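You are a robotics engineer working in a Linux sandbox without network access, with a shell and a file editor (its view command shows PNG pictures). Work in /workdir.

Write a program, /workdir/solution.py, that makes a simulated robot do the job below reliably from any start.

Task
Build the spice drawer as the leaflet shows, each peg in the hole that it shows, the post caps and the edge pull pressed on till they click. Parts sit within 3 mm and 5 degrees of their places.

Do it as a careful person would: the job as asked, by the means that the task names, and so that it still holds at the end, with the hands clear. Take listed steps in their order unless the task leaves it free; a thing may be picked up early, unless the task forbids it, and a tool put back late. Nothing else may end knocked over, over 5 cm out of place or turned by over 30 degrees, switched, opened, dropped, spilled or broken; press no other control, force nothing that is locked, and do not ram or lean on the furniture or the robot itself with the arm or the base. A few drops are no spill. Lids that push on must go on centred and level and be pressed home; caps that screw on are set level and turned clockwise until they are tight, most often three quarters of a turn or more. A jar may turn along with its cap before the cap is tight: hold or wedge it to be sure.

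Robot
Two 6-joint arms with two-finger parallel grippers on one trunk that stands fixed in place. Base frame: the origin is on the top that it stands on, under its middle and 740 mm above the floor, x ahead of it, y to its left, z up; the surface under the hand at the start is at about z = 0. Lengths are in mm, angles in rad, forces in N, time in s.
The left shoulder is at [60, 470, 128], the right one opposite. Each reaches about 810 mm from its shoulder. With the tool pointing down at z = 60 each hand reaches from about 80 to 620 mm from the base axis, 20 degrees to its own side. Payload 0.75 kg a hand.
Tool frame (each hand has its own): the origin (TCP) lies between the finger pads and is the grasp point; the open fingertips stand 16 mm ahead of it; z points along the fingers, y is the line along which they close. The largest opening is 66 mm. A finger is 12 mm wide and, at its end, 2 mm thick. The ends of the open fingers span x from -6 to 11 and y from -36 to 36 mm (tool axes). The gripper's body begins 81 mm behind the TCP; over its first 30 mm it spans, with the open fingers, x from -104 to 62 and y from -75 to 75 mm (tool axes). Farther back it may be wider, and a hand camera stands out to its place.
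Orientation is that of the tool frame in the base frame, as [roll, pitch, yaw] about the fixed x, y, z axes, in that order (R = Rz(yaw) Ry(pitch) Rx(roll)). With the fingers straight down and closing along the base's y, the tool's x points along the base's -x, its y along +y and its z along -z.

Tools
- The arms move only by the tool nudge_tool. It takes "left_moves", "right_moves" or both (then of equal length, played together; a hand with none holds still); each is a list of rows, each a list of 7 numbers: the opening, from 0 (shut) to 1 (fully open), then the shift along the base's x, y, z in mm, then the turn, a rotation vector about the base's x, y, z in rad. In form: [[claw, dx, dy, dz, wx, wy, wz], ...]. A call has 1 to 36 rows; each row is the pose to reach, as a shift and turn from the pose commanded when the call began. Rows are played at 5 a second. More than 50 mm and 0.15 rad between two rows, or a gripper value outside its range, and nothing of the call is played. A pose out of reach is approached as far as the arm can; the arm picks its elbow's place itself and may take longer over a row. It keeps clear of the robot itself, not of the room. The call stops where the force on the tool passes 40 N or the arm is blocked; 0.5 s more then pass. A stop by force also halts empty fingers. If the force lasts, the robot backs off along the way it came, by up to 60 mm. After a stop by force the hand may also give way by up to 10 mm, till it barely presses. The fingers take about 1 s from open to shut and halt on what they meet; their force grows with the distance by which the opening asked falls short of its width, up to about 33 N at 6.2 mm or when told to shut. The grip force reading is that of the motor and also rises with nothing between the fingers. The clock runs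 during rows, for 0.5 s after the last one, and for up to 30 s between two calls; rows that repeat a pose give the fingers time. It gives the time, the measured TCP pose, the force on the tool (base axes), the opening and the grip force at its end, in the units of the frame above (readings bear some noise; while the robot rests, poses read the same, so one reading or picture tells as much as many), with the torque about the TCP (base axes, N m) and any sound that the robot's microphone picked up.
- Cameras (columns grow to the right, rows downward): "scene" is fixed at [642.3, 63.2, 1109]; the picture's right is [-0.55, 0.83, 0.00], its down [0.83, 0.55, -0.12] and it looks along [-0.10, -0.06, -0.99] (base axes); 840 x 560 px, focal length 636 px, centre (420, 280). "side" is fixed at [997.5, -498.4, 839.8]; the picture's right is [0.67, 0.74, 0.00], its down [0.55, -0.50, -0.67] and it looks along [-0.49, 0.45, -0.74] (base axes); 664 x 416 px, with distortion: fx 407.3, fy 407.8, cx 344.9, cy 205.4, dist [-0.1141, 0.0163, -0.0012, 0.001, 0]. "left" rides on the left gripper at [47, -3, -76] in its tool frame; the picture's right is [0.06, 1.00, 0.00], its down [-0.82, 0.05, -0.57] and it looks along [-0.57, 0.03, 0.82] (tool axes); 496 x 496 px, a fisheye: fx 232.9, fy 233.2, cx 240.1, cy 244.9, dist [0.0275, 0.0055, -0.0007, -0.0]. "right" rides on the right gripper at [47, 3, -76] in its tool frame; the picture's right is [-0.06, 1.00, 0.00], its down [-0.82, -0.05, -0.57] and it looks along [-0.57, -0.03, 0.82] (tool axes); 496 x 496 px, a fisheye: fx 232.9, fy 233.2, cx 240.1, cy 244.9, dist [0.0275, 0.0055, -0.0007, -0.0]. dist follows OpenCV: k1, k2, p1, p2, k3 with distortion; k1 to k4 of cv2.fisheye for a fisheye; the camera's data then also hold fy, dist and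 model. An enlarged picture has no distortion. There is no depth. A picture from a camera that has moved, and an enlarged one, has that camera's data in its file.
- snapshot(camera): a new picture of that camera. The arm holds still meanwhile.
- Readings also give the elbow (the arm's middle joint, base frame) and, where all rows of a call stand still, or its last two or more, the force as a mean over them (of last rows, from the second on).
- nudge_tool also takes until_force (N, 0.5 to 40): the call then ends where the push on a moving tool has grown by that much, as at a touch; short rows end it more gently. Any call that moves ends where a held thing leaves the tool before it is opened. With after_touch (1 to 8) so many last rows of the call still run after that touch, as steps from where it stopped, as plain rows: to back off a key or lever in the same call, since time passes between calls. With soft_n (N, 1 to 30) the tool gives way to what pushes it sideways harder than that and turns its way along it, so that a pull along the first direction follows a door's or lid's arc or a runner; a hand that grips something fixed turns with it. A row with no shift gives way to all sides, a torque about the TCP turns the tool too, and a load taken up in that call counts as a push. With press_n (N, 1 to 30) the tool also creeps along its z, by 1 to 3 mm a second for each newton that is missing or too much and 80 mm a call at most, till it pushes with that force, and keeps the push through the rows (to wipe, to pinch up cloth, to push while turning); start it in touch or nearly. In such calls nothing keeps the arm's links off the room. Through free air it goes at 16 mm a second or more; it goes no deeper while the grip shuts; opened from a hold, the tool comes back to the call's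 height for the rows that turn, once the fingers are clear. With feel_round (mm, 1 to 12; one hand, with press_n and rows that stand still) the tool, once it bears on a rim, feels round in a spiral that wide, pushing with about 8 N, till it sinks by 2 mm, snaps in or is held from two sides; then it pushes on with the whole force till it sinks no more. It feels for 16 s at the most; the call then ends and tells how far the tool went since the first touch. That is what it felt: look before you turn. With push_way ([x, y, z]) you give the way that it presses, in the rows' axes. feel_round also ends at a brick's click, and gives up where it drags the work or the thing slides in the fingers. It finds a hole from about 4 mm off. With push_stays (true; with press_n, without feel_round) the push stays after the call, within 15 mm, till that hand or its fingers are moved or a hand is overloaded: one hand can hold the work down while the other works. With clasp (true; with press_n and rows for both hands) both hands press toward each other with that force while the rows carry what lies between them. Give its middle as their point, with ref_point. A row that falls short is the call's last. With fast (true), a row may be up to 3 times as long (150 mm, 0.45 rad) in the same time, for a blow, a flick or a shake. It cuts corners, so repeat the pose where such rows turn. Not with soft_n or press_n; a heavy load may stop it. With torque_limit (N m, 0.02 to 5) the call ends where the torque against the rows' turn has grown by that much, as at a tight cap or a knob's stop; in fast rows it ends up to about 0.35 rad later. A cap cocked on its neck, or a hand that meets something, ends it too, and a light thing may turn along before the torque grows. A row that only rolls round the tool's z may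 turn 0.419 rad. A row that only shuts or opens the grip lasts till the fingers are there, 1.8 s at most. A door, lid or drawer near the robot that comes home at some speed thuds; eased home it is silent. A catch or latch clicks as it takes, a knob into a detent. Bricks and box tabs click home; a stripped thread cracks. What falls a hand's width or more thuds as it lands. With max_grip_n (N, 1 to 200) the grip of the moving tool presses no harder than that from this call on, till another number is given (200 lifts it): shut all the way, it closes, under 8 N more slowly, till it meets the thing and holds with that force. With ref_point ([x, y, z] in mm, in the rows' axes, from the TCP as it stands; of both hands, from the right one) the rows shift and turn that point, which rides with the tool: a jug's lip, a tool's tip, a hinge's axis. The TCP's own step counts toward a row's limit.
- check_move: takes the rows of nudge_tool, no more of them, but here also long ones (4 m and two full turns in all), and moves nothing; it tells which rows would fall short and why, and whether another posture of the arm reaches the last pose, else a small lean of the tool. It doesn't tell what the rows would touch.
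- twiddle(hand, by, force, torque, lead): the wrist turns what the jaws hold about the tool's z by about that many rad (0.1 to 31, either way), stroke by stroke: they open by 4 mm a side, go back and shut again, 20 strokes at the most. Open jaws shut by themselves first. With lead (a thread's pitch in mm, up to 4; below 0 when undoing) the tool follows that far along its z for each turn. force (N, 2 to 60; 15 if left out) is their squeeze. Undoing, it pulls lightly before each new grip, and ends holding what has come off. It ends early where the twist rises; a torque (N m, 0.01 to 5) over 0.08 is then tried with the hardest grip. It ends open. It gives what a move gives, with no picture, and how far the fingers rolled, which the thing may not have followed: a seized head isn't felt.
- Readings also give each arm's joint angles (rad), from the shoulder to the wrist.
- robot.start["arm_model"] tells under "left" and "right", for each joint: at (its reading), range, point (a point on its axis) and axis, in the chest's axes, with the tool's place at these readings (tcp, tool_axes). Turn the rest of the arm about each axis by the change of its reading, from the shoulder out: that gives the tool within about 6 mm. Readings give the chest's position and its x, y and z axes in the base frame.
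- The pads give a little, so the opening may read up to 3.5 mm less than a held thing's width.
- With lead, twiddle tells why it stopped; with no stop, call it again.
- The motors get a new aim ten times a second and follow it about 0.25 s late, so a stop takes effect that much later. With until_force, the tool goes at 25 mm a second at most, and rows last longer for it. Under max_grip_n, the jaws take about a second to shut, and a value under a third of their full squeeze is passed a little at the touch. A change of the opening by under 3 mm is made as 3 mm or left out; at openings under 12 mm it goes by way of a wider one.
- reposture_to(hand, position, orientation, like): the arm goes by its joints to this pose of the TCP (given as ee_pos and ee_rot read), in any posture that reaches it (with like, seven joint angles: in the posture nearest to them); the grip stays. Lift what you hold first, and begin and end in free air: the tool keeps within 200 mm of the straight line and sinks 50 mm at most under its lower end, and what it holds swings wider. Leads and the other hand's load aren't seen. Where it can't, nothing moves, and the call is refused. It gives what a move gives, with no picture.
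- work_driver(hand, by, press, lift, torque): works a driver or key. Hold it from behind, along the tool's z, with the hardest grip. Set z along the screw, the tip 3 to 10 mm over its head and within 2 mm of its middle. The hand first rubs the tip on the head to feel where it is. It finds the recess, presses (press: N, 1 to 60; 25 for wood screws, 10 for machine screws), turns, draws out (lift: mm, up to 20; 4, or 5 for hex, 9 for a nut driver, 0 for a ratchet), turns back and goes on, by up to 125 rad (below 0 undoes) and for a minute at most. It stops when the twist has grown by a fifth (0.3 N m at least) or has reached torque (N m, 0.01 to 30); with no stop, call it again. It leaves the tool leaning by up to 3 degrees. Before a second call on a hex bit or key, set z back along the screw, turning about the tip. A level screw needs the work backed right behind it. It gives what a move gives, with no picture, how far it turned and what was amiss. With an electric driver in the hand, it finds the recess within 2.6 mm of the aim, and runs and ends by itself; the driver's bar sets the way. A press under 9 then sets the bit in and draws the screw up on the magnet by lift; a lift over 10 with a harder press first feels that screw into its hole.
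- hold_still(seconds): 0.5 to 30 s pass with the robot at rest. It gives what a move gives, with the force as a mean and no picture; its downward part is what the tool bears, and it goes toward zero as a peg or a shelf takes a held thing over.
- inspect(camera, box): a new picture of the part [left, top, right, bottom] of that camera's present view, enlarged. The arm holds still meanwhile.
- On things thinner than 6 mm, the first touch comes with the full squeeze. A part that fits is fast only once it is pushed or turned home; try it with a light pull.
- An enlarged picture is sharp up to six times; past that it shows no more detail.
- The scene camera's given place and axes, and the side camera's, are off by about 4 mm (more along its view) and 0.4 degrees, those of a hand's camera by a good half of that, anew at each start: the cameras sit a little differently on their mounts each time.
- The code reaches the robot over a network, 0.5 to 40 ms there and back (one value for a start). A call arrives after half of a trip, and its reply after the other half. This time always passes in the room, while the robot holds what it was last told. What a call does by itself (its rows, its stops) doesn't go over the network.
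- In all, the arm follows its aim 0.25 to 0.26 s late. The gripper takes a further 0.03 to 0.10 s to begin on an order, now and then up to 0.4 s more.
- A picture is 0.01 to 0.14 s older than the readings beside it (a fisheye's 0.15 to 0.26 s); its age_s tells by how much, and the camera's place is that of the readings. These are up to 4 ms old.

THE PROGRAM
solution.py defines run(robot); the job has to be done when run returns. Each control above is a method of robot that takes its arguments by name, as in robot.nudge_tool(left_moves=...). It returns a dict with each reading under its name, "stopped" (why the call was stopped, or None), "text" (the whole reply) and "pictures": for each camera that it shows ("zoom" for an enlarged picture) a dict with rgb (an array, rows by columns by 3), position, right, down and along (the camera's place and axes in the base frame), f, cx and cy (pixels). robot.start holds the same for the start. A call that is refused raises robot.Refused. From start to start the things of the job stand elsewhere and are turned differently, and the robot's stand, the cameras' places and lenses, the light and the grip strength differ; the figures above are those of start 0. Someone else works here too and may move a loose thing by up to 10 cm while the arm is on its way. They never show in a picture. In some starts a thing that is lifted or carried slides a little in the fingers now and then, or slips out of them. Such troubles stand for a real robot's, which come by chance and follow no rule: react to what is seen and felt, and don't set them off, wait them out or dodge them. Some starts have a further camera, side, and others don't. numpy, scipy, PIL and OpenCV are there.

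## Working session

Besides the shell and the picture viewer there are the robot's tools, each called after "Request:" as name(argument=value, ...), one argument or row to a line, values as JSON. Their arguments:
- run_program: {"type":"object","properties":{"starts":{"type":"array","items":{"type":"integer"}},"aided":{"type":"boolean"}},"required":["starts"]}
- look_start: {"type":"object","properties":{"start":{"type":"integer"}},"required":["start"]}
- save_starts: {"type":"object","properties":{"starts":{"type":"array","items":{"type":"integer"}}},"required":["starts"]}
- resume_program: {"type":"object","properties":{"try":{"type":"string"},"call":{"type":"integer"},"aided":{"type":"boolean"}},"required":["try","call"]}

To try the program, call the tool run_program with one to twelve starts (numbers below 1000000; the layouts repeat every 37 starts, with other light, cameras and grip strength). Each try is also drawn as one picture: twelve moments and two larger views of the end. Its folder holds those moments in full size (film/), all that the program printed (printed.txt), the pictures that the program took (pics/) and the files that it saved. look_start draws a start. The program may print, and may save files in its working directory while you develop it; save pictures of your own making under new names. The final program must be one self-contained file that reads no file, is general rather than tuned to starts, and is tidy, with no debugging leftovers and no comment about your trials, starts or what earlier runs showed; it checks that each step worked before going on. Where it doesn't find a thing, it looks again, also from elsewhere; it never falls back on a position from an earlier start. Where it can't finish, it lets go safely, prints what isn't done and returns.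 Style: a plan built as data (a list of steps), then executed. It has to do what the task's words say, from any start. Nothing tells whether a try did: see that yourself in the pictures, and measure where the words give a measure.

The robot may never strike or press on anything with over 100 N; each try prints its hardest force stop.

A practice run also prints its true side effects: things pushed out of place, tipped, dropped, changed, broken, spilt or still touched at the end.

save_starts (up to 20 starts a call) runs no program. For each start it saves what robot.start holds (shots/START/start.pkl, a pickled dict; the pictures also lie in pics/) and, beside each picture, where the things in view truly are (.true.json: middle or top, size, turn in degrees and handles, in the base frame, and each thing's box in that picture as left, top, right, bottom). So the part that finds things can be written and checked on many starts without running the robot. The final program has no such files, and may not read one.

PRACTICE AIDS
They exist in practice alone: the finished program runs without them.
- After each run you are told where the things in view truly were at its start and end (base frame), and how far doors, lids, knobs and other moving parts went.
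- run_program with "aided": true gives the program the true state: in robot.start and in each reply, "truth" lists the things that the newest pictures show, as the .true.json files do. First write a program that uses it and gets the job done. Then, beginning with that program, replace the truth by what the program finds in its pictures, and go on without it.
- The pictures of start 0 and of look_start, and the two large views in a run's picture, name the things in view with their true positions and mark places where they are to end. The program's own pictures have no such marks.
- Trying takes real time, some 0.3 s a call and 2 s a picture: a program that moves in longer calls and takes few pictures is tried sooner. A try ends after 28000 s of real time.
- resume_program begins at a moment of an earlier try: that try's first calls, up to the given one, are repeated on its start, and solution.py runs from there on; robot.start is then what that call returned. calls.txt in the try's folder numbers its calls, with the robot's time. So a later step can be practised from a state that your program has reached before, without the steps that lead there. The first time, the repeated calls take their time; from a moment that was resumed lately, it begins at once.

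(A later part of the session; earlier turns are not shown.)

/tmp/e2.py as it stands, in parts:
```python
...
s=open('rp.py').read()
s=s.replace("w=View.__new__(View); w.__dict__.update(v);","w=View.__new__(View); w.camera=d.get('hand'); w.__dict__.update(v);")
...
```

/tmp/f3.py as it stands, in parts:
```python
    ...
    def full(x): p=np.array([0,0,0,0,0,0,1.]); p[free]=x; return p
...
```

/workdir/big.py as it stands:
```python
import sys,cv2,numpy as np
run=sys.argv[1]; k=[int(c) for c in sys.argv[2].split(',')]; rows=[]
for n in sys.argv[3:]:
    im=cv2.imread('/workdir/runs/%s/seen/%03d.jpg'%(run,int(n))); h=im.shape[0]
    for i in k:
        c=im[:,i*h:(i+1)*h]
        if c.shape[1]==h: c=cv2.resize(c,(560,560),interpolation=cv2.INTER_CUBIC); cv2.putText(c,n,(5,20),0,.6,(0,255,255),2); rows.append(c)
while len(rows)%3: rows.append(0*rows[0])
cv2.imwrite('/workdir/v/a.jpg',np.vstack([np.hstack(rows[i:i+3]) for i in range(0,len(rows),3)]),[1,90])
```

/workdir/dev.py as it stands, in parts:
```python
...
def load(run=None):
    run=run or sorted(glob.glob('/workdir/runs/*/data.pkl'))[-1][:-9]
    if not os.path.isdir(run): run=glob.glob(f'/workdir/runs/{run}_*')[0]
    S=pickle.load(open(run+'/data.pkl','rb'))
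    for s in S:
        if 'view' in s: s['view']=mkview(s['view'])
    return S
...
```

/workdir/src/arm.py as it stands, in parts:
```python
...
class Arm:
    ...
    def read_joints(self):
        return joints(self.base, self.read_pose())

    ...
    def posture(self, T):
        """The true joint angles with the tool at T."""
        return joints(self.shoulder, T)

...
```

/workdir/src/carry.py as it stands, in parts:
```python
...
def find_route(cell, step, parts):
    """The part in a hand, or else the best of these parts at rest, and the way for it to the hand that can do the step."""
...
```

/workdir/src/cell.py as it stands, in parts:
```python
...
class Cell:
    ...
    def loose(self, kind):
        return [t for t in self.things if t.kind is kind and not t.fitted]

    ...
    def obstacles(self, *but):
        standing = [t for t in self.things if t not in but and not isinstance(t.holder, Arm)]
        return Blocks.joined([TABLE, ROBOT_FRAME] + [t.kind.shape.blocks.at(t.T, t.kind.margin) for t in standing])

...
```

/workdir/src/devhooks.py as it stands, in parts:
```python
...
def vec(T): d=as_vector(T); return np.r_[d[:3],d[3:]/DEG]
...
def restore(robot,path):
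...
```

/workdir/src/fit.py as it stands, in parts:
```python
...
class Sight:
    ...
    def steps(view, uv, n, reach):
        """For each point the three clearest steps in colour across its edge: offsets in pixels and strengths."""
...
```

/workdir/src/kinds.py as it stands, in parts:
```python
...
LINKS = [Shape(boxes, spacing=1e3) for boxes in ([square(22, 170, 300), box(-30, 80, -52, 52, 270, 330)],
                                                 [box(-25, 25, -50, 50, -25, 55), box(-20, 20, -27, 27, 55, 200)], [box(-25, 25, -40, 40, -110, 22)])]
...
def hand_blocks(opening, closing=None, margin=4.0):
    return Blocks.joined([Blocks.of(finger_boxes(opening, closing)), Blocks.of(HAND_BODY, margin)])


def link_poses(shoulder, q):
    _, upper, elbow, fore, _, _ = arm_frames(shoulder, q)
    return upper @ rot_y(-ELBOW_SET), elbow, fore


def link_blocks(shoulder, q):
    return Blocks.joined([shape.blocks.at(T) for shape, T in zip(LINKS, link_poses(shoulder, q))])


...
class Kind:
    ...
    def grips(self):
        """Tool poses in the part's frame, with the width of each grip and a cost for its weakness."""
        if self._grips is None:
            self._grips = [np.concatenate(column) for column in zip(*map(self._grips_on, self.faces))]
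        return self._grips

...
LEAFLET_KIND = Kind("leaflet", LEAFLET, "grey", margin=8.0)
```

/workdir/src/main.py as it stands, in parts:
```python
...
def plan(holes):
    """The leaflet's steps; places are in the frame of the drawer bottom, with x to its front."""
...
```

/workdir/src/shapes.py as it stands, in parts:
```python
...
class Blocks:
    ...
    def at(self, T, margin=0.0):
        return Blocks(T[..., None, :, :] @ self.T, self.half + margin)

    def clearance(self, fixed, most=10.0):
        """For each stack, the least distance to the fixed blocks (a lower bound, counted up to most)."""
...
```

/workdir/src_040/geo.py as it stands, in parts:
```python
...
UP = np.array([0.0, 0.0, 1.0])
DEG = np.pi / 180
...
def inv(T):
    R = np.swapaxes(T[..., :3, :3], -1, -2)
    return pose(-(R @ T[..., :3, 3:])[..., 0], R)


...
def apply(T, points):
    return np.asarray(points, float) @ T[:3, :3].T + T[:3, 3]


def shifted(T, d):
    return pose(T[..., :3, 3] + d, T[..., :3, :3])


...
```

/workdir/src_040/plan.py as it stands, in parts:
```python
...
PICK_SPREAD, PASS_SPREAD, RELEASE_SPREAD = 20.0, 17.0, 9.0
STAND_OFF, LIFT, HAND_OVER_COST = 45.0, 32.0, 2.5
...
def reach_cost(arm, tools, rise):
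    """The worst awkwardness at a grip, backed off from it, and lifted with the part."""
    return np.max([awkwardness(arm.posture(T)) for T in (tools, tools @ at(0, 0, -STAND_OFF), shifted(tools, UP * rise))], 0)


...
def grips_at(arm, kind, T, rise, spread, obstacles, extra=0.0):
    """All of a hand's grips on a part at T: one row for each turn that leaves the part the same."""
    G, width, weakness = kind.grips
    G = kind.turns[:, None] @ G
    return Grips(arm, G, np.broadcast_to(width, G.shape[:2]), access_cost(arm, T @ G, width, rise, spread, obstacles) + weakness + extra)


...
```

View /workdir/v/a.jpg

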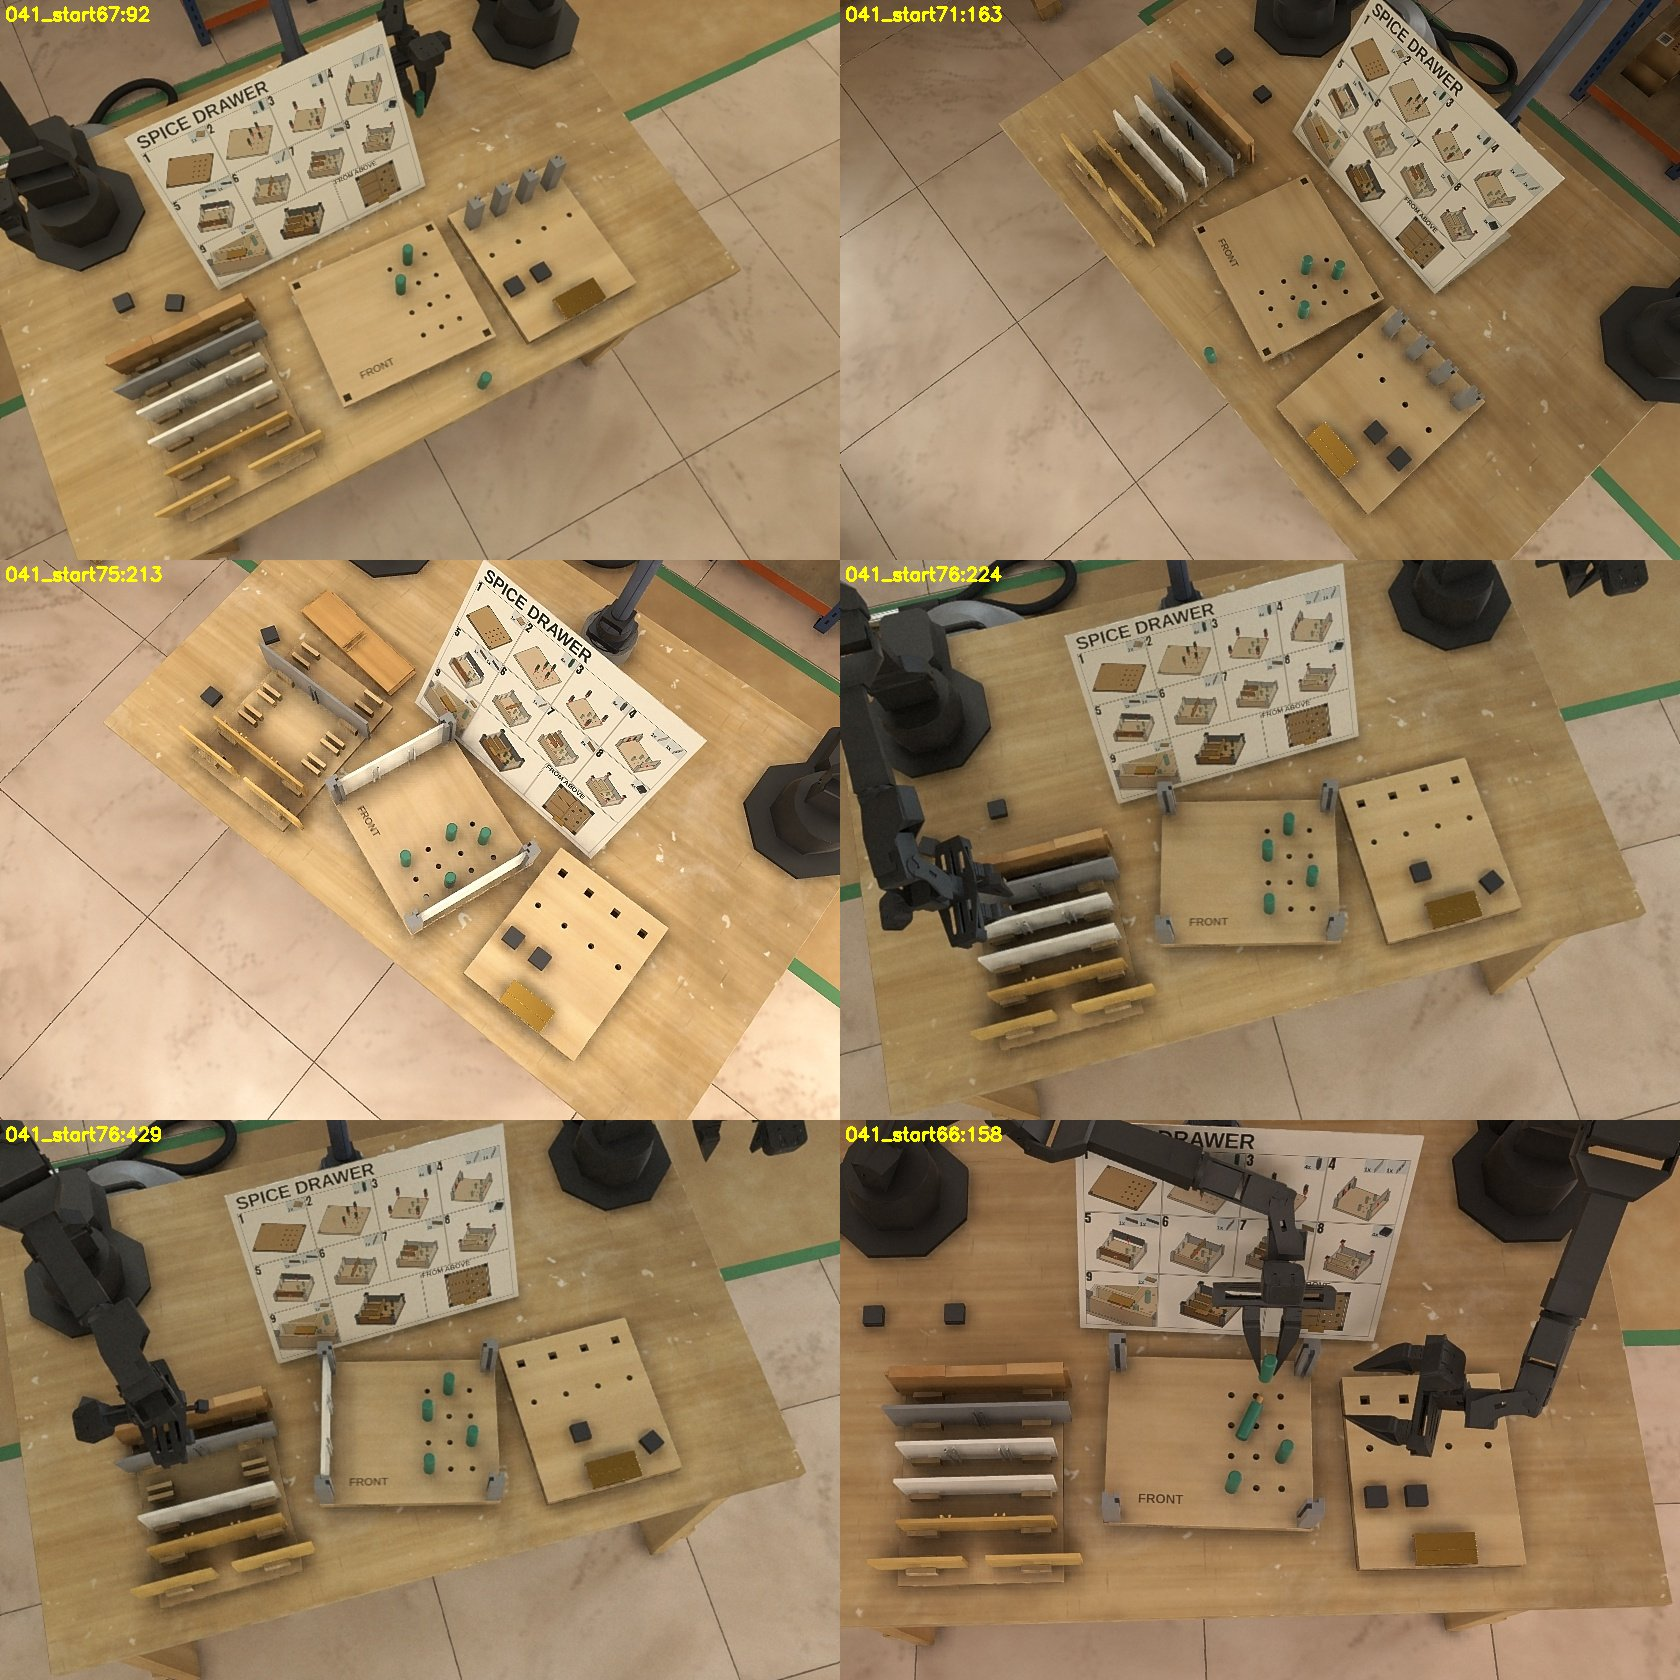

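```bash
cd /workdir && sed -n '/^STEP 8 /,/TROUBLE the peg met/p' runs/041_start66/log.txt | grep -v "above\|   miss\|lined\|hand l r\|felt" | sed -E 's/ cam[lr] \[[^]]*\]//g; s/ +/ /g; s/\[ /[/g; s/\. / /g; s/\.\]/]/g; s/ \]/]/g' | cut -c1-190 | tail -42
```

```text
 tips [array([-1.2, 145.2, -10.3]), array([21.3, -143.2, -8.6])] [array([8.9, 10.7, 0.4]), array([3.2, -3.2, 1.3])] [array([-3 , -1.4, 0]), array([-2 , -3.4, 0])]
 slid 1 [-0.1 2.4 0 0 0 -0.6]
 believed [-0.1 2.4 0 0 0 -0.6]
 #132 fit scene 0.33/1559 [458.6 -26.4 22 0 0 -2.8]
 #133 fit scene 0.78/1589 [464.1 -26.6 22 -0 0 -2.9]
 #134 fit scene 0.77/1568 [464 -26.6 22 -0 0 -2.9]
 #135 fit scene 0.78/1475 [464.1 -26.5 22 -0 0 -2.9]
 #136 fit scene 0.77/1577 [464 -26.6 22 -0 0 -2.9]
 follow drawer bottom 0.78 [15.2 0 0 -0 0 0.9] from home [-13.5 -12.2 -0 -0 0 3.4]
 #137 fit scene 0.81/2866 [528.1 -336.8 9 0 0 0.3]
 follow rack 0.81 [-0 -0.1 -0 0 0 -0] 
 #138 fit scene 0.83/1407 [508.9 273.5 19 0 0 0.4]
 follow tray 0.83 [-0 -0 -0 0 -0 -0] 
 #143 fit scene 0.30/122 [322.6 580.2 8.7 0.2 126.9 127.5]
 #144 fit scene 0.34/122 [317.6 622.8 9 90.5 -0.2 -0.2]
 #145 fit scene 0.47/121 [447.1 -70 30.6 3.4 124.9 126.5]
 #146 fit scene 0.71/120 [463.9 15.7 31.2 54.5 -89.9 -88.3]
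 #147 fit scene 0.83/120 [416.6 40.2 30.6 79.5 48.6 49.1]
 #148 fit scene 0.31/121 [322.5 580.3 8.7 0.3 126.8 127.6]
 #149 fit scene 0.34/122 [317.6 622.8 9.1 90.6 -0.3 -0.3]
 #150 fit scene 0.49/121 [447 -70 30.7 4.5 124.6 125.7]
 #151 fit scene 0.88/122 [452.2 -15.3 30.7 89.5 -4.8 -4.8]
 seen [15.2 2.2 0 -0 0 0.4]
 stance [0 0 0 0 0 0] 29.7 room -0.0 as is 29.7
== checkpoint 01 call 666 robot time 968.5 real 1307 cpu 170
STEP 1 the peg at (-66, 64) on the drawer bottom
 #152 fit scene 0.86/1416 [464.1 -26.6 22 -0 0 -2.9]
 follow drawer bottom 0.86 [-0 -0 0 -0 0 0] from home [-13.5 -12.2 -0 -0 0 3.4]
 route 4.7 [452.3 -15.4 30.9] [('r', array([0 , 8.5, 31.2]), 'h-90 p0.92 r0')]
 #153 hand r drawer 0.78/361 peg 0.75/267 [0.4 0.4 -0.1 0 -0 -0.2] err[1.3 -1.8 -0.1]
 #154 hand r drawer 0.75/400 peg 0.83/259 [0.1 -0 -0.2 0.5 -0.1 0] err[1.4 -1.8 -0.3]
 closed r 16.4 off [-0.8 0.8 -1 0 -0.1 -0.3] F 29.0
 watch 2.2 [52.6 205.8 47.8] y [0.1 1 -0]
 #155 hand r l drawer 0.68/771 peg 0.81/319 [-0.9 -0.2 -0.3 0.3 0 -0] err[0.4 -3.5 0.8]
 look [-2.8 1.8 52.9] tilt [-0 -1.3 0.3] F [-0.2 -0.5 1.2] call 685
 #156 hand r l drawer 0.74/975 peg 0.77/333 [-0.3 -0.4 0 0.3 -0.3 -0] err[0.5 -2.6 0.8]
 look [6.8 -2.3 51] tilt [-0.8 -3.6 -0.3] F [-1.3 -3.8 6.5] call 691
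 ! 692 nudge_tool ['the right forearm leant on something, up to 30 N', 'hardest press of base, trunk or arm so far: 48 N', 'stops so far: 1', 'stopped in row 4 (right hand): the arm was bloc
SNAG the peg met with too much force call 692
 #157 hand r l drawer 0.73/724 peg 0.77/306 [0.2 -0.3 -0.1 0.4 -0.1 -0] err[0.1 -3.3 0.4]
 look [5 -6 60.5] tilt [-1.3 -4.7 -0.6] F [-0.7 -0.6 -0.1] call 697
TROUBLE the peg met with too much force call 698
```

```bash
cd /workdir && grep "follow rack\|^STEP 1[01]\|TROUBLE\|hand r \|marks" runs/041_start76/log.txt | sed -E 's/ +/ /g; s/\[ /[/g; s/\. / /g; s/\.\]/]/g; s/ \]/]/g' | cut -c1-200 | sed -n '/^STEP 10/,$p' | head -24;  grep "follow rack" runs/041_start76/log.txt | head -5
```

```text
STEP 10 the ribbed side panel at (0, -128) on the drawer bottom
 #223 hand r drawer 0.96/60 ribbed 0.82/469 [-0.3 -0.5 0 0.1 -0 0.2] err[-2.5 4.3 1.1] camr [-1.2 -0.9 0.5 0.2 0.2 0.2]
 marks ribbed side panel [-1.8 40.7]
TROUBLE the ribbed side panel stands the other way round call 812
 follow rack 0.51 [0.1 -0 -0 -0 -0 0] 
 #255 hand r drawer 0.66/51 rack 0.39/731 ribbed 0.79/657 [0.4 0 0 -0.1 0 0.3] err[2.1 4.2 1.1] camr [0.5 1.3 -1.3 0.2 0.1 0.3]
TROUBLE things aren't where they were call 854
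 follow rack 0.51 [0 0.1 -0 -0 -0 0] 
 #287 hand r ribbed 0.81/597 [0.1 0.2 0 -0 0 0.2] err[2.2 4.6 1.1] camr [-0.2 -0.9 -1.5 -0.1 -0.2 0.2]
TROUBLE things aren't where they were call 896
 follow rack 0.51 [-0 -0 -0 0 -0 -0] 
 #319 hand r drawer 0.65/71 rack 0.35/867 tray 0.29/43 ribbed 0.81/642 [0.4 -0.1 0 -0.2 0 0.1] err[2 4.4 1.1] camr [0.8 1.2 -0.8 0.1 0.1 0.4]
TROUBLE things aren't where they were call 938
 follow rack 0.51 [0 0.1 -0 0 -0 -0] 
 #351 hand r ribbed 0.85/535 [-0.4 0.3 0 -0.2 -0 0.1] err[2.4 5.3 1.1] camr [0.2 0.6 1 -0 -0.2 0]
TROUBLE things aren't where they were call 980
 follow rack 0.51 [-0 -0.1 -0 0 -0 0] 
 #383 hand r drawer 0.66/78 ribbed 0.91/560 [0.2 0.7 -0 0 0 0.2] err[2.6 4.6 1.1] camr [-0.1 -1.1 -0.9 -0.2 -0 0.2]
 marks ribbed side panel [135.7 -20.3]
 #384 hand r drawer 0.94/27 ribbed 0.90/470 [0.2 -0.1 0 0 -0 -0.1] err[2.5 4.4 1.1] camr [-0.1 -0.2 -0.6 -0 -0 0.1]
 #385 hand r l drawer 0.87/322 ribbed 0.84/1070 [-0.1 -0.1 -1 -0.2 -0.4 0.1] err[1.4 4.5 0] camr [1.4 -1.8 -1 -0.3 -0.1 0.1] caml [0.4 -1.2 -1.1 -0 -0.3 0.2]
 #386 hand r l drawer 0.85/475 ribbed 0.86/861 [0 -0.1 -0.1 -0.2 0.1 0.1] err[1.5 4 0.7] camr [0.1 -0.5 0.2 -0.2 -0.1 -0] caml [-0.1 0.1 -0 0 0 0.1]
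 #387 hand r l drawer 0.79/470 ribbed 0.85/861 [-0 -0.1 -0 -0.2 0.1 0.1] err[0.7 4.2 0.6] camr [-0.2 0.1 -0.4 -0 0.1 -0] caml [-0.3 -0.1 0 -0.1 0.1 0]
 #388 hand r l drawer 0.82/323 ribbed 0.83/1024 [-0.5 -0.1 -0.5 -0.2 -0.3 0.1] err[1.3 3.9 0.3] peg 0.39/69 camr [-0.3 1.1 0.6 0.3 0.1 0] caml [-0.1 -0.9 0.6 -0.1 -0 0]
  follow rack 0.48 [15.7  0.1 -0.   0.   0.  -0. ] 
  follow rack 0.49 [-0.  0. -0. -0. -0.  0.] 
  follow rack 0.52 [ 0.  -0.1 -0.   0.  -0.   0. ] 
  follow rack 0.50 [ 0.1  0.1 -0.   0.  -0.   0. ] 
  follow rack 0.51 [ 0.1 -0.1 -0.   0.  -0.  -0. ] 
```

```bash
cd /workdir && head -34 runs/041_start76/log.txt | sed -E 's/ +/ /g; s/\[ /[/g; s/\. / /g; s/\.\]/]/g; s/ \]/]/g' | cut -c1-150; echo; sed -n '/^STEP 9 /,/believed/p' runs/041_start66/log.txt | grep -v "above\|   miss\|fit scene" | sed -E 's/ cam[lr] \[[^]]*\]//g; s/array//g; s/ +/ /g; s/\[ /[/g; s/\. / /g; s/\.\]/]/g; s/ \]/]/g' | cut -c1-190
```

```text
 miss l [1.4 0.5 8.4] [18 0 -28 -21 8 14]
 miss r [-1.2 -0 10.4] [-21 -2 -33 25 22 -11]
 #1 fit scene 0.81/593 [292.5 24.9 5.9 0.8 -30.3 2]
 #2 fit scene 0.71/644 [285.1 25.5 2.9 1.2 -28.7 1.2]
 #3 fit scene 0.67/2104 [526.1 -330.7 9 0 0 0]
 #4 fit scene 0.76/1445 [510.4 280 19 0 -0 0.1]
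 #5 fit scene 0.57/1206 [510.5 226.1 19 0 -0 0.2]
 #6 fit scene 0.47/1453 [510.3 334 19 0 -0 0.1]
 #7 fit scene 0.91/823 [504.6 4.4 22 0 0 4]
 follow drawer bottom 0.91 [0 -0 0 0 0 -0] from home [0 -0 0 0 0 -0]
 #8 fit scene 0.48/1527 [526.7 -330.6 9 0 -0 0]
 #9 fit scene 0.43/1540 [533.5 -328.4 9 0 0 -1.4]
 #10 fit scene 0.47/1514 [526.9 -330.7 9 0 -0 0.1]
 #11 fit scene 0.48/1583 [541.8 -330.6 9 0 0 0]
 #12 fit scene 0.48/1535 [526.7 -330.6 9 0 -0 0]
 follow rack 0.48 [15.7 0.1 -0 0 0 -0] 
 #13 fit scene 0.72/705 [510.6 280 19 0 0 0]
 follow tray 0.72 [0.2 0 0 0 0 -0] 
 #14 above back 0.33/300 [0.1 1.6 -0 -0.1 0 0.4] err[19 4.2 -0] ribbed 0.33/300 [-0.4 0.4 -0 -0.1 -0 -0] err[17.8 4.8 -0] plain 0.41/231 [0.3 -1 -0 0.
 #15 above cap 0.63/125 [-0.1 -0.1 -0 -0 -0 0.1] cap 0.67/124 [-0.2 -0.1 -0 -0 -0 -0] cap 0.69/123 [-0.2 0.1 0 -0 0 -0.1] cap 0.60/124 [-0.2 0.3 0 -0 
 #16 fit scene 0.66/449 [476 -338.5 9 -0.2 0 -89.9]
 #17 fit scene 0.71/380 [476 -310.2 9 0.4 -0.2 89.9]
 #18 fit scene 0.68/463 [476 -310.2 9 -0.2 0 -89.9]
 #19 fit scene 0.68/443 [525.9 -310.2 8.9 0.3 0.5 -90.1]
 #20 fit scene 0.76/378 [525.9 -310.2 8.9 0.3 -0.1 90]
 marks back panel [-0 -6.9]
 #21 fit scene 0.82/462 [476 -330.2 9 -0.2 0 -89.8]
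 #22 fit scene 0.92/321 [476 -330.4 8.9 0.6 -0.4 89.8]
 marks ribbed side panel [-0 3.4]
 #23 fit scene 0.89/364 [425.8 -311.1 9 0.2 0.2 90.1]
 #24 fit scene 0.86/333 [425.9 -350 9 0.3 0.1 90]
 #25 fit scene 0.82/223 [626 -405.1 9 1.3 -0.9 89.7]
 #26 fit scene 0.83/194 [625.8 -255.7 8.9 0.2 0.1 90]
 #27 fit scene 0.82/223 [626 -405.7 8.9 0.7 -0.2 89.9]

STEP 9 the drawer within reach
 stance [-30.9 -21.8 -0 -0 -0 3.7] 6.5 room 10.0 as is 9.3
 pinch left 0.2 [-4.6 148 -10] [0 -3 -9.6]
 pinch right 1.2 [24.6 -148 -10] [0.2 1 -10]
 #130 hand l drawer 0.89/248
 #131 hand r drawer 0.69/264
 tips [([-3 , 143.8, -10.7]), ([22.9, -146.2, -11.3])] [([-1.1, 5 , 0]), ([-7.6, -10 , 1.6])] [([0., 0., 0]), ([0., 0., 0])]
 tips [([-2.6, 143.7, -10.8]), ([22.8, -146.3, -11.3])] [([0.8, 7.8, 1.7]), ([-7.3, -11.6, 4.1])] [([0., 0., 0]), ([0., 0., 0])]
 tips [([-2.7, 143.5, -11]), ([23 , -146.3, -11.2])] [([-3.7, 14.5, 2.4]), ([-0.9, -9.6, 10])] [([0., 0., 0]), ([0., 0., 0])]
 tips [([3.4, 147.7, -10.9]), ([27.2, -142.2, -11])] [([9.7, 6.8, -2]), ([7.7, -2.6, -1])] [([0., 0., 0]), ([0., 0., 0])]
 slid 0.2 [5.2 4.1 0 0 0 -0.3]
 tips [([2.9, 149.5, -10.3]), ([20 , -139.6, -8.9])] [([9.7, 6.8, -0.6]), ([6.3, -2 , 0.6])] [([-1.4, 0.3, 0]), ([-2.2, -1.7, 0])]
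 slid 0.5 [1.4 6.5 0 0 0 -1.6]
 tips [([1.7, 148.4, -10.5]), ([19.6, -140.4, -8.7])] [([9 , 9.4, 0]), ([6.7, -2 , 0.9])] [([-2.2, -0.3, 0]), ([-2.5, -2.8, 0])]
 slid 0.8 [0.6 5.6 0 -0 0 -1.5]
 tips [([0.6, 146.3, -10.6]), ([21.6, -142.2, -8.6])] [([8.2, 10.6, 0]), ([6 , -2.1, 1.8])] [([-2.6, -1 , 0]), ([-2.1, -3.3, 0])]
 slid 1 [1 3.5 0 -0 0 -0.8]
 tips [([-1.2, 145.2, -10.3]), ([21.3, -143.2, -8.6])] [([8.9, 10.7, 0.4]), ([3.2, -3.2, 1.3])] [([-3 , -1.4, 0]), ([-2 , -3.4, 0])]
 slid 1 [-0.1 2.4 0 0 0 -0.6]
 believed [-0.1 2.4 0 0 0 -0.6]
```

```bash
cd /workdir && cat > /tmp/a.py <<'EOF'
from rp import *
for n in (155,156,157):
    cell,d=restore(None,'runs/041_start66/seen/%d.pkl'%n); arm=cell.arms[1]; leaf=cell.loose(LEAFLET_KIND)[0]
    q=arm.read_joints()+arm.error[:6]; L=leaf.kind.shape.blocks.at(leaf.T)
    print(n,q*10,[ '%.1f'%s.blocks.at(T).clearance(L,60.) for s,T in zip(LINKS,link_poses(arm.shoulder,q))],'%.1f'%hand_blocks(30,margin=0).at(arm.T).clearance(L,60.),vec(leaf.T))
    F=link_poses(arm.shoulder,q)
    top=apply(leaf.T,np.c_[np.zeros(43),np.linspace(-210,210,43),np.full(43,300)])
    for k in (1,2):
        P=apply(inv(F[k]),top); i=np.argmin(np.hypot(P[:,0],P[:,1])); print('  link',k,P[i])
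EOF
./py /tmp/a.py; grep -h "leant" runs/0*/log.txt | cut -c1-150 | sort | uniq | head; grep -l "leant" runs/0*/log.txt; ./py big.py 041_start66 0,2 156
```

```text
155 [12.4  7.7 10.4 -9.6 11.9 16.1] ['30.1', '-8.5', '-9.6'] 7.0 [307.6  10.3   6.5  -0.6 -30.2  -2.2]
  link 1 [17.7 16.3 79.9]
  link 2 [  -3.2   23.9 -220.1]
156 [12.4  8.  10.1 -9.7 11.8 16.4] ['22.3', '-11.5', '-10.1'] 2.4 [307.6  10.3   6.5  -0.6 -30.2  -2.2]
  link 1 [17.5 11.3 55.2]
  link 2 [   0.7   20.9 -244.8]
157 [12.3  7.8 10.1 -9.7 11.8 16.5] ['27.3', '-6.4', '-4.8'] 9.1 [307.6  10.3   6.5  -0.6 -30.2  -2.2]
  link 1 [19.9 16.2 68. ]
  link 2 [  -2.1   25.5 -232. ]
   ! 692 nudge_tool ['the right forearm leant on something, up to 30 N', 'hardest press of base, trunk or arm so far: 48 N', 'stops so far: 1', 'stopp
runs/041_start66/log.txt
```

```bash
cd /workdir && python3 - <<'EOF'
import json,glob,os
out=[]
for d in sorted(glob.glob('shots/*'),key=lambda d:int(os.path.basename(d))):
    f=glob.glob(d+'/pics/*scene*.true.json')
    if not f: continue
    T=json.load(open(f[0]))['things']
    o=[t for t in T if 'oak' in t['name']]; p=[t['centre'][:2] for t in T if 'peg' in t['name'] and t['centre'][2]<38]
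    out.append('%s: %s %s'%(os.path.basename(d),[([int(v) for v in t['centre']],int(t['yaw']),t['tilt']) for t in o if t['centre'][2]<43],[[int(v) for v in q] for q in p]))
print('; '.join(out).replace(', ',','))
EOF
grep "^things\|oak" runs/041_start75/log.txt | cut -c1-220 | sed -E 's/ +/ /g' | grep -v above | head; grep -c . runs/041_start75/log.txt; grep "^things" runs/041_start71/log.txt; ls runs/041_start71/*.pkl runs/041_start75/*.pkl | tr '\n' ' '
```

```text
0: [] [[304,250],[619,429]]; 1: [([287,-360,11],-97,90)] [[499,483],[583,140]]; 2: [] [[666,59],[258,272]]; 3: [([292,-322,11],-98,90)] [[483,205],[670,172]]; 4: [([289,-324,41],161,3)] [[671,181],[549,436]]; 5: [] [[671,-71],[360,448]]; 6: [] [[513,441],[374,415]]; 7: [([281,-405,35],-92,0)] [[672,-92],[333,209]]; 8: [([307,-447,41],-137,4)] [[658,51],[378,376]]; 9: [] [[507,368],[344,62]]; 10: [] [[676,243],[327,339]]; 11: [] [[654,-120],[651,50]]; 12: [] [[220,316],[335,393]]; 13: [([287,-327,41],166,3)] [[509,443],[224,252]]; 14: [([286,-335,41],14,3)] [[651,133],[225,273]]; 15: [] [[622,55],[226,198]]; 16: [] [[642,-37],[322,183]]; 17: [] [[685,110],[464,476]]; 18: [([314,-393,35],-67,0)] [[628,-83],[682,263]]; 19: [] [[334,264],[663,55]]; 20: [([211,-445,35],112,0)] [[528,427],[338,241]]; 21: [] [[617,71],[175,171]]; 22: [([197,-428,35],-73,0)] [[385,376],[288,399]]; 23: [([250,-367,35],-58,0)] [[585,490],[636,23]]; 24: [] [[222,248],[661,380]]; 25: [] [[528,92],[200,325]]; 26: [] [[429,438],[289,277]]; 27: [([267,-362,35],72,0)] [[386,502],[573,475]]; 28: [([284,-394,35],-52,0)] [[681,-30],[328,270]]; 29: [] [[196,386],[683,280]]; 30: [] [[670,17],[173,161]]; 31: [] [[648,-99],[413,374]]; 32: [] [[328,379],[521,476]]; 33: [([224,-394,35],-64,0)] [[642,78],[274,292]]; 34: [] [[676,-19],[643,69]]; 35: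 [([284,-280,41],30,3)] [[530,233],[686,367]]; 36: [([291,-389,40],-127,4)] [[413,433],[664,98]]
 marks oak front panel [ 0.1 -0. ]
things ('peg', array([481.8, 245. , 40.9])) ('peg', array([481.8, 299.1, 40.9])) ('oak front panel', array([ 290.7, -361. , 10.8])) ('peg', array([584.4, 136.6, 33.1])) ('peg', array([501. , 480.5, 33.1]))
STEP 12 the oak front panel at (108, 0) on the drawer bottom
TROUBLE there is no way to get a oak front panel to its place call 954
TROUBLE there is no way to get a oak front panel to its place call 967
TROUBLE there is no way to get a oak front panel to its place call 980
TROUBLE there is no way to get a oak front panel to its place call 993
TROUBLE there is no way to get a oak front panel to its place call 1006
TROUBLE there is no way to get a oak front panel to its place call 1019
<run_path>.NoWay: there is no way to get a oak front panel to its place
655
things ('oak front panel', array([ 369.2, -387. ,   44. ])) ('peg', array([477.9, 196.6,  40.9])) ('peg', array([478.1, 250.6,  40.9])) ('peg', array([640.4,  67.1,  33.1])) ('peg', array([673.3, -20.8,  33.1]))
runs/041_start71/cp_00.pkl runs/041_start71/cp_01.pkl runs/041_start71/cp_02.pkl runs/041_start71/cp_03.pkl runs/041_start71/cp_04.pkl runs/041_start71/misses.pkl runs/041_start75/cp_00.pkl runs/041_start75/cp_01.pkl runs/041_start75/cp_02.pkl runs/041_start75/cp_03.pkl runs/041_start75/cp_04.pkl runs/041_start75/cp_05.pkl runs/041_start75/cp_06.pkl runs/041_start75/cp_07.pkl runs/041_start75/cp_08.pkl runs/041_start75/cp_09.pkl runs/041_start75/cp_10.pkl runs/041_start75/cp_11.pkl runs/041_start75/cp_12.pkl runs/041_start75/misses.pkl 
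```

```bash
cd /workdir && cat > /tmp/a.py <<'EOF'
from rp import *
import time
def show(g): return '%s %s h%.0f p%.2f r%d w%.0f'%(g.arm.hand[0], g.G[:3, 3], np.arctan2(g.G[1, 2], g.G[0, 2]) / DEG, np.arccos(-g.G[2, 2]), g.G[2, 0] > 0,g.width)
cell,ex=restore(None,'runs/041_start75/cp_12.pkl'); steps=plan(ex['holes']); step=steps[12]
part=cell.loose(step.kind)[0]; print(part.T, len(step.kind.grips[0]))
for arm in cell.arms:
    G,w,c=step.kind.grips; tools=part.T@G; down=tools[:,2,2]<0.1
    rc=reach_cost(arm,tools,LIFT); print(arm.hand,'down',down.sum(),'reach',(np.isfinite(rc)&down).sum(),'ribs',((w==15)&down&np.isfinite(rc)).sum())
    s=grips_at(arm,step.kind,part.T,LIFT,PICK_SPREAD,cell.obstacles(part)); ok=np.isfinite(s.cost[0]); print(' ok',ok.sum(), s.cost.min())
    for i in np.argsort(s.cost[0])[:3]: print('  ',show(s[0][i]),s.cost[0][i])
t=time.time(); p,r=find_route(cell,step,[part]); print(r.cost,time.time()-t)
cell,ex=restore(None,'runs/041_start71/cp_04.pkl'); steps=plan(ex['holes']); step=steps[4]
part=cell.loose(step.kind)[0]; print(part.T[:3,3],vec(cell.board.T))
for arm in cell.arms:
    G,w,c=step.kind.grips; G=step.kind.turns[:,None]@G; tools=(part.T@G).reshape(-1,4,4); tools=tools[tools[:,2,2]<0.1]
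    q=np.min([arm.posture(T)[:,2] for T in (tools, shifted(tools,UP*LIFT))],0); tools=tools[q>0.25]; q=q[q>0.25]
    room=hand_blocks(38,18).at(tools).clearance(cell.obstacles(part),8.); lr=link_blocks(arm.shoulder,arm.posture(tools)).clearance(cell.obstacles(part),20.)
    ok=(room>1)&(lr>4); print(arm.hand,len(tools),ok.sum())
    for i in np.argsort(-q*ok)[:4]: print('  ',arm.posture(tools[i])*10,'pitch %.2f'%np.arccos(-tools[i,2,2]),tools[i,:3,3],room[i],lr[i])
EOF
./py /tmp/a.py
```

```text
[[   0.1    0.    -1.   325.4]
 [   1.     0.     0.1 -365.4]
 [   0.    -1.    -0.    13.7]
 [   0.     0.     0.     1. ]] 2348
left down 2324 reach 0 ribs 0
 ok 0 inf
   l [-94.    0.   53.5] h180 p0.00 r1 w16 inf
   l [-98.   -0.   53.5] h180 p0.00 r0 w16 inf
   l [-93.2   0.   53.2] h180 p0.13 r1 w16 inf
right down 2324 reach 1168 ribs 0
 ok 0 inf
   r [-94.    0.   53.5] h180 p0.00 r1 w16 inf
   r [-98.   -0.   53.5] h180 p0.00 r0 w16 inf
   r [-93.2   0.   53.2] h180 p0.13 r1 w16 inf
inf 2.8194527626037598
[673.3 -20.8  11.2] [485.6 -79.8  22.   -0.    0.    3. ]
left 472 6
   [-6.2 11.7  5.6 -6.   2.8  6.4] pitch 1.18 [669.9 -17.3  65.3] 7.132646948528076 20.0
   [-6.2 11.7  5.6 -6.   2.8  6.4] pitch 1.18 [669.9 -17.3  65.3] 7.132646948528073 20.0
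   [-7.  11.8  5.6  6.2  2.9 -6.7] pitch 1.18 [669.2 -18.3  65.4] 7.126135150012263 15.765444828039861
   [-7.  11.8  5.6  6.2  2.9 -6.7] pitch 1.18 [669.2 -18.3  65.4] 7.126135150012272 15.765444828039897
right 728 32
   [ 6.8 10.6  7.8 -8.7  1.9  9.2] pitch 1.18 [669.2 -23.   65.4] 7.4561750213774936 20.0
   [ 6.8 10.6  7.8 -8.7  1.9  9.2] pitch 1.18 [669.2 -23.   65.4] 7.456175021377497 20.0
   [ 6.  10.6  7.7  9.2  2.2 -9.8] pitch 1.18 [669.9 -24.   65.4] 7.534312273350295 20.0
   [ 6.  10.6  7.7  9.2  2.2 -9.8] pitch 1.18 [669.9 -24.   65.4] 7.534312273350295 20.0
```

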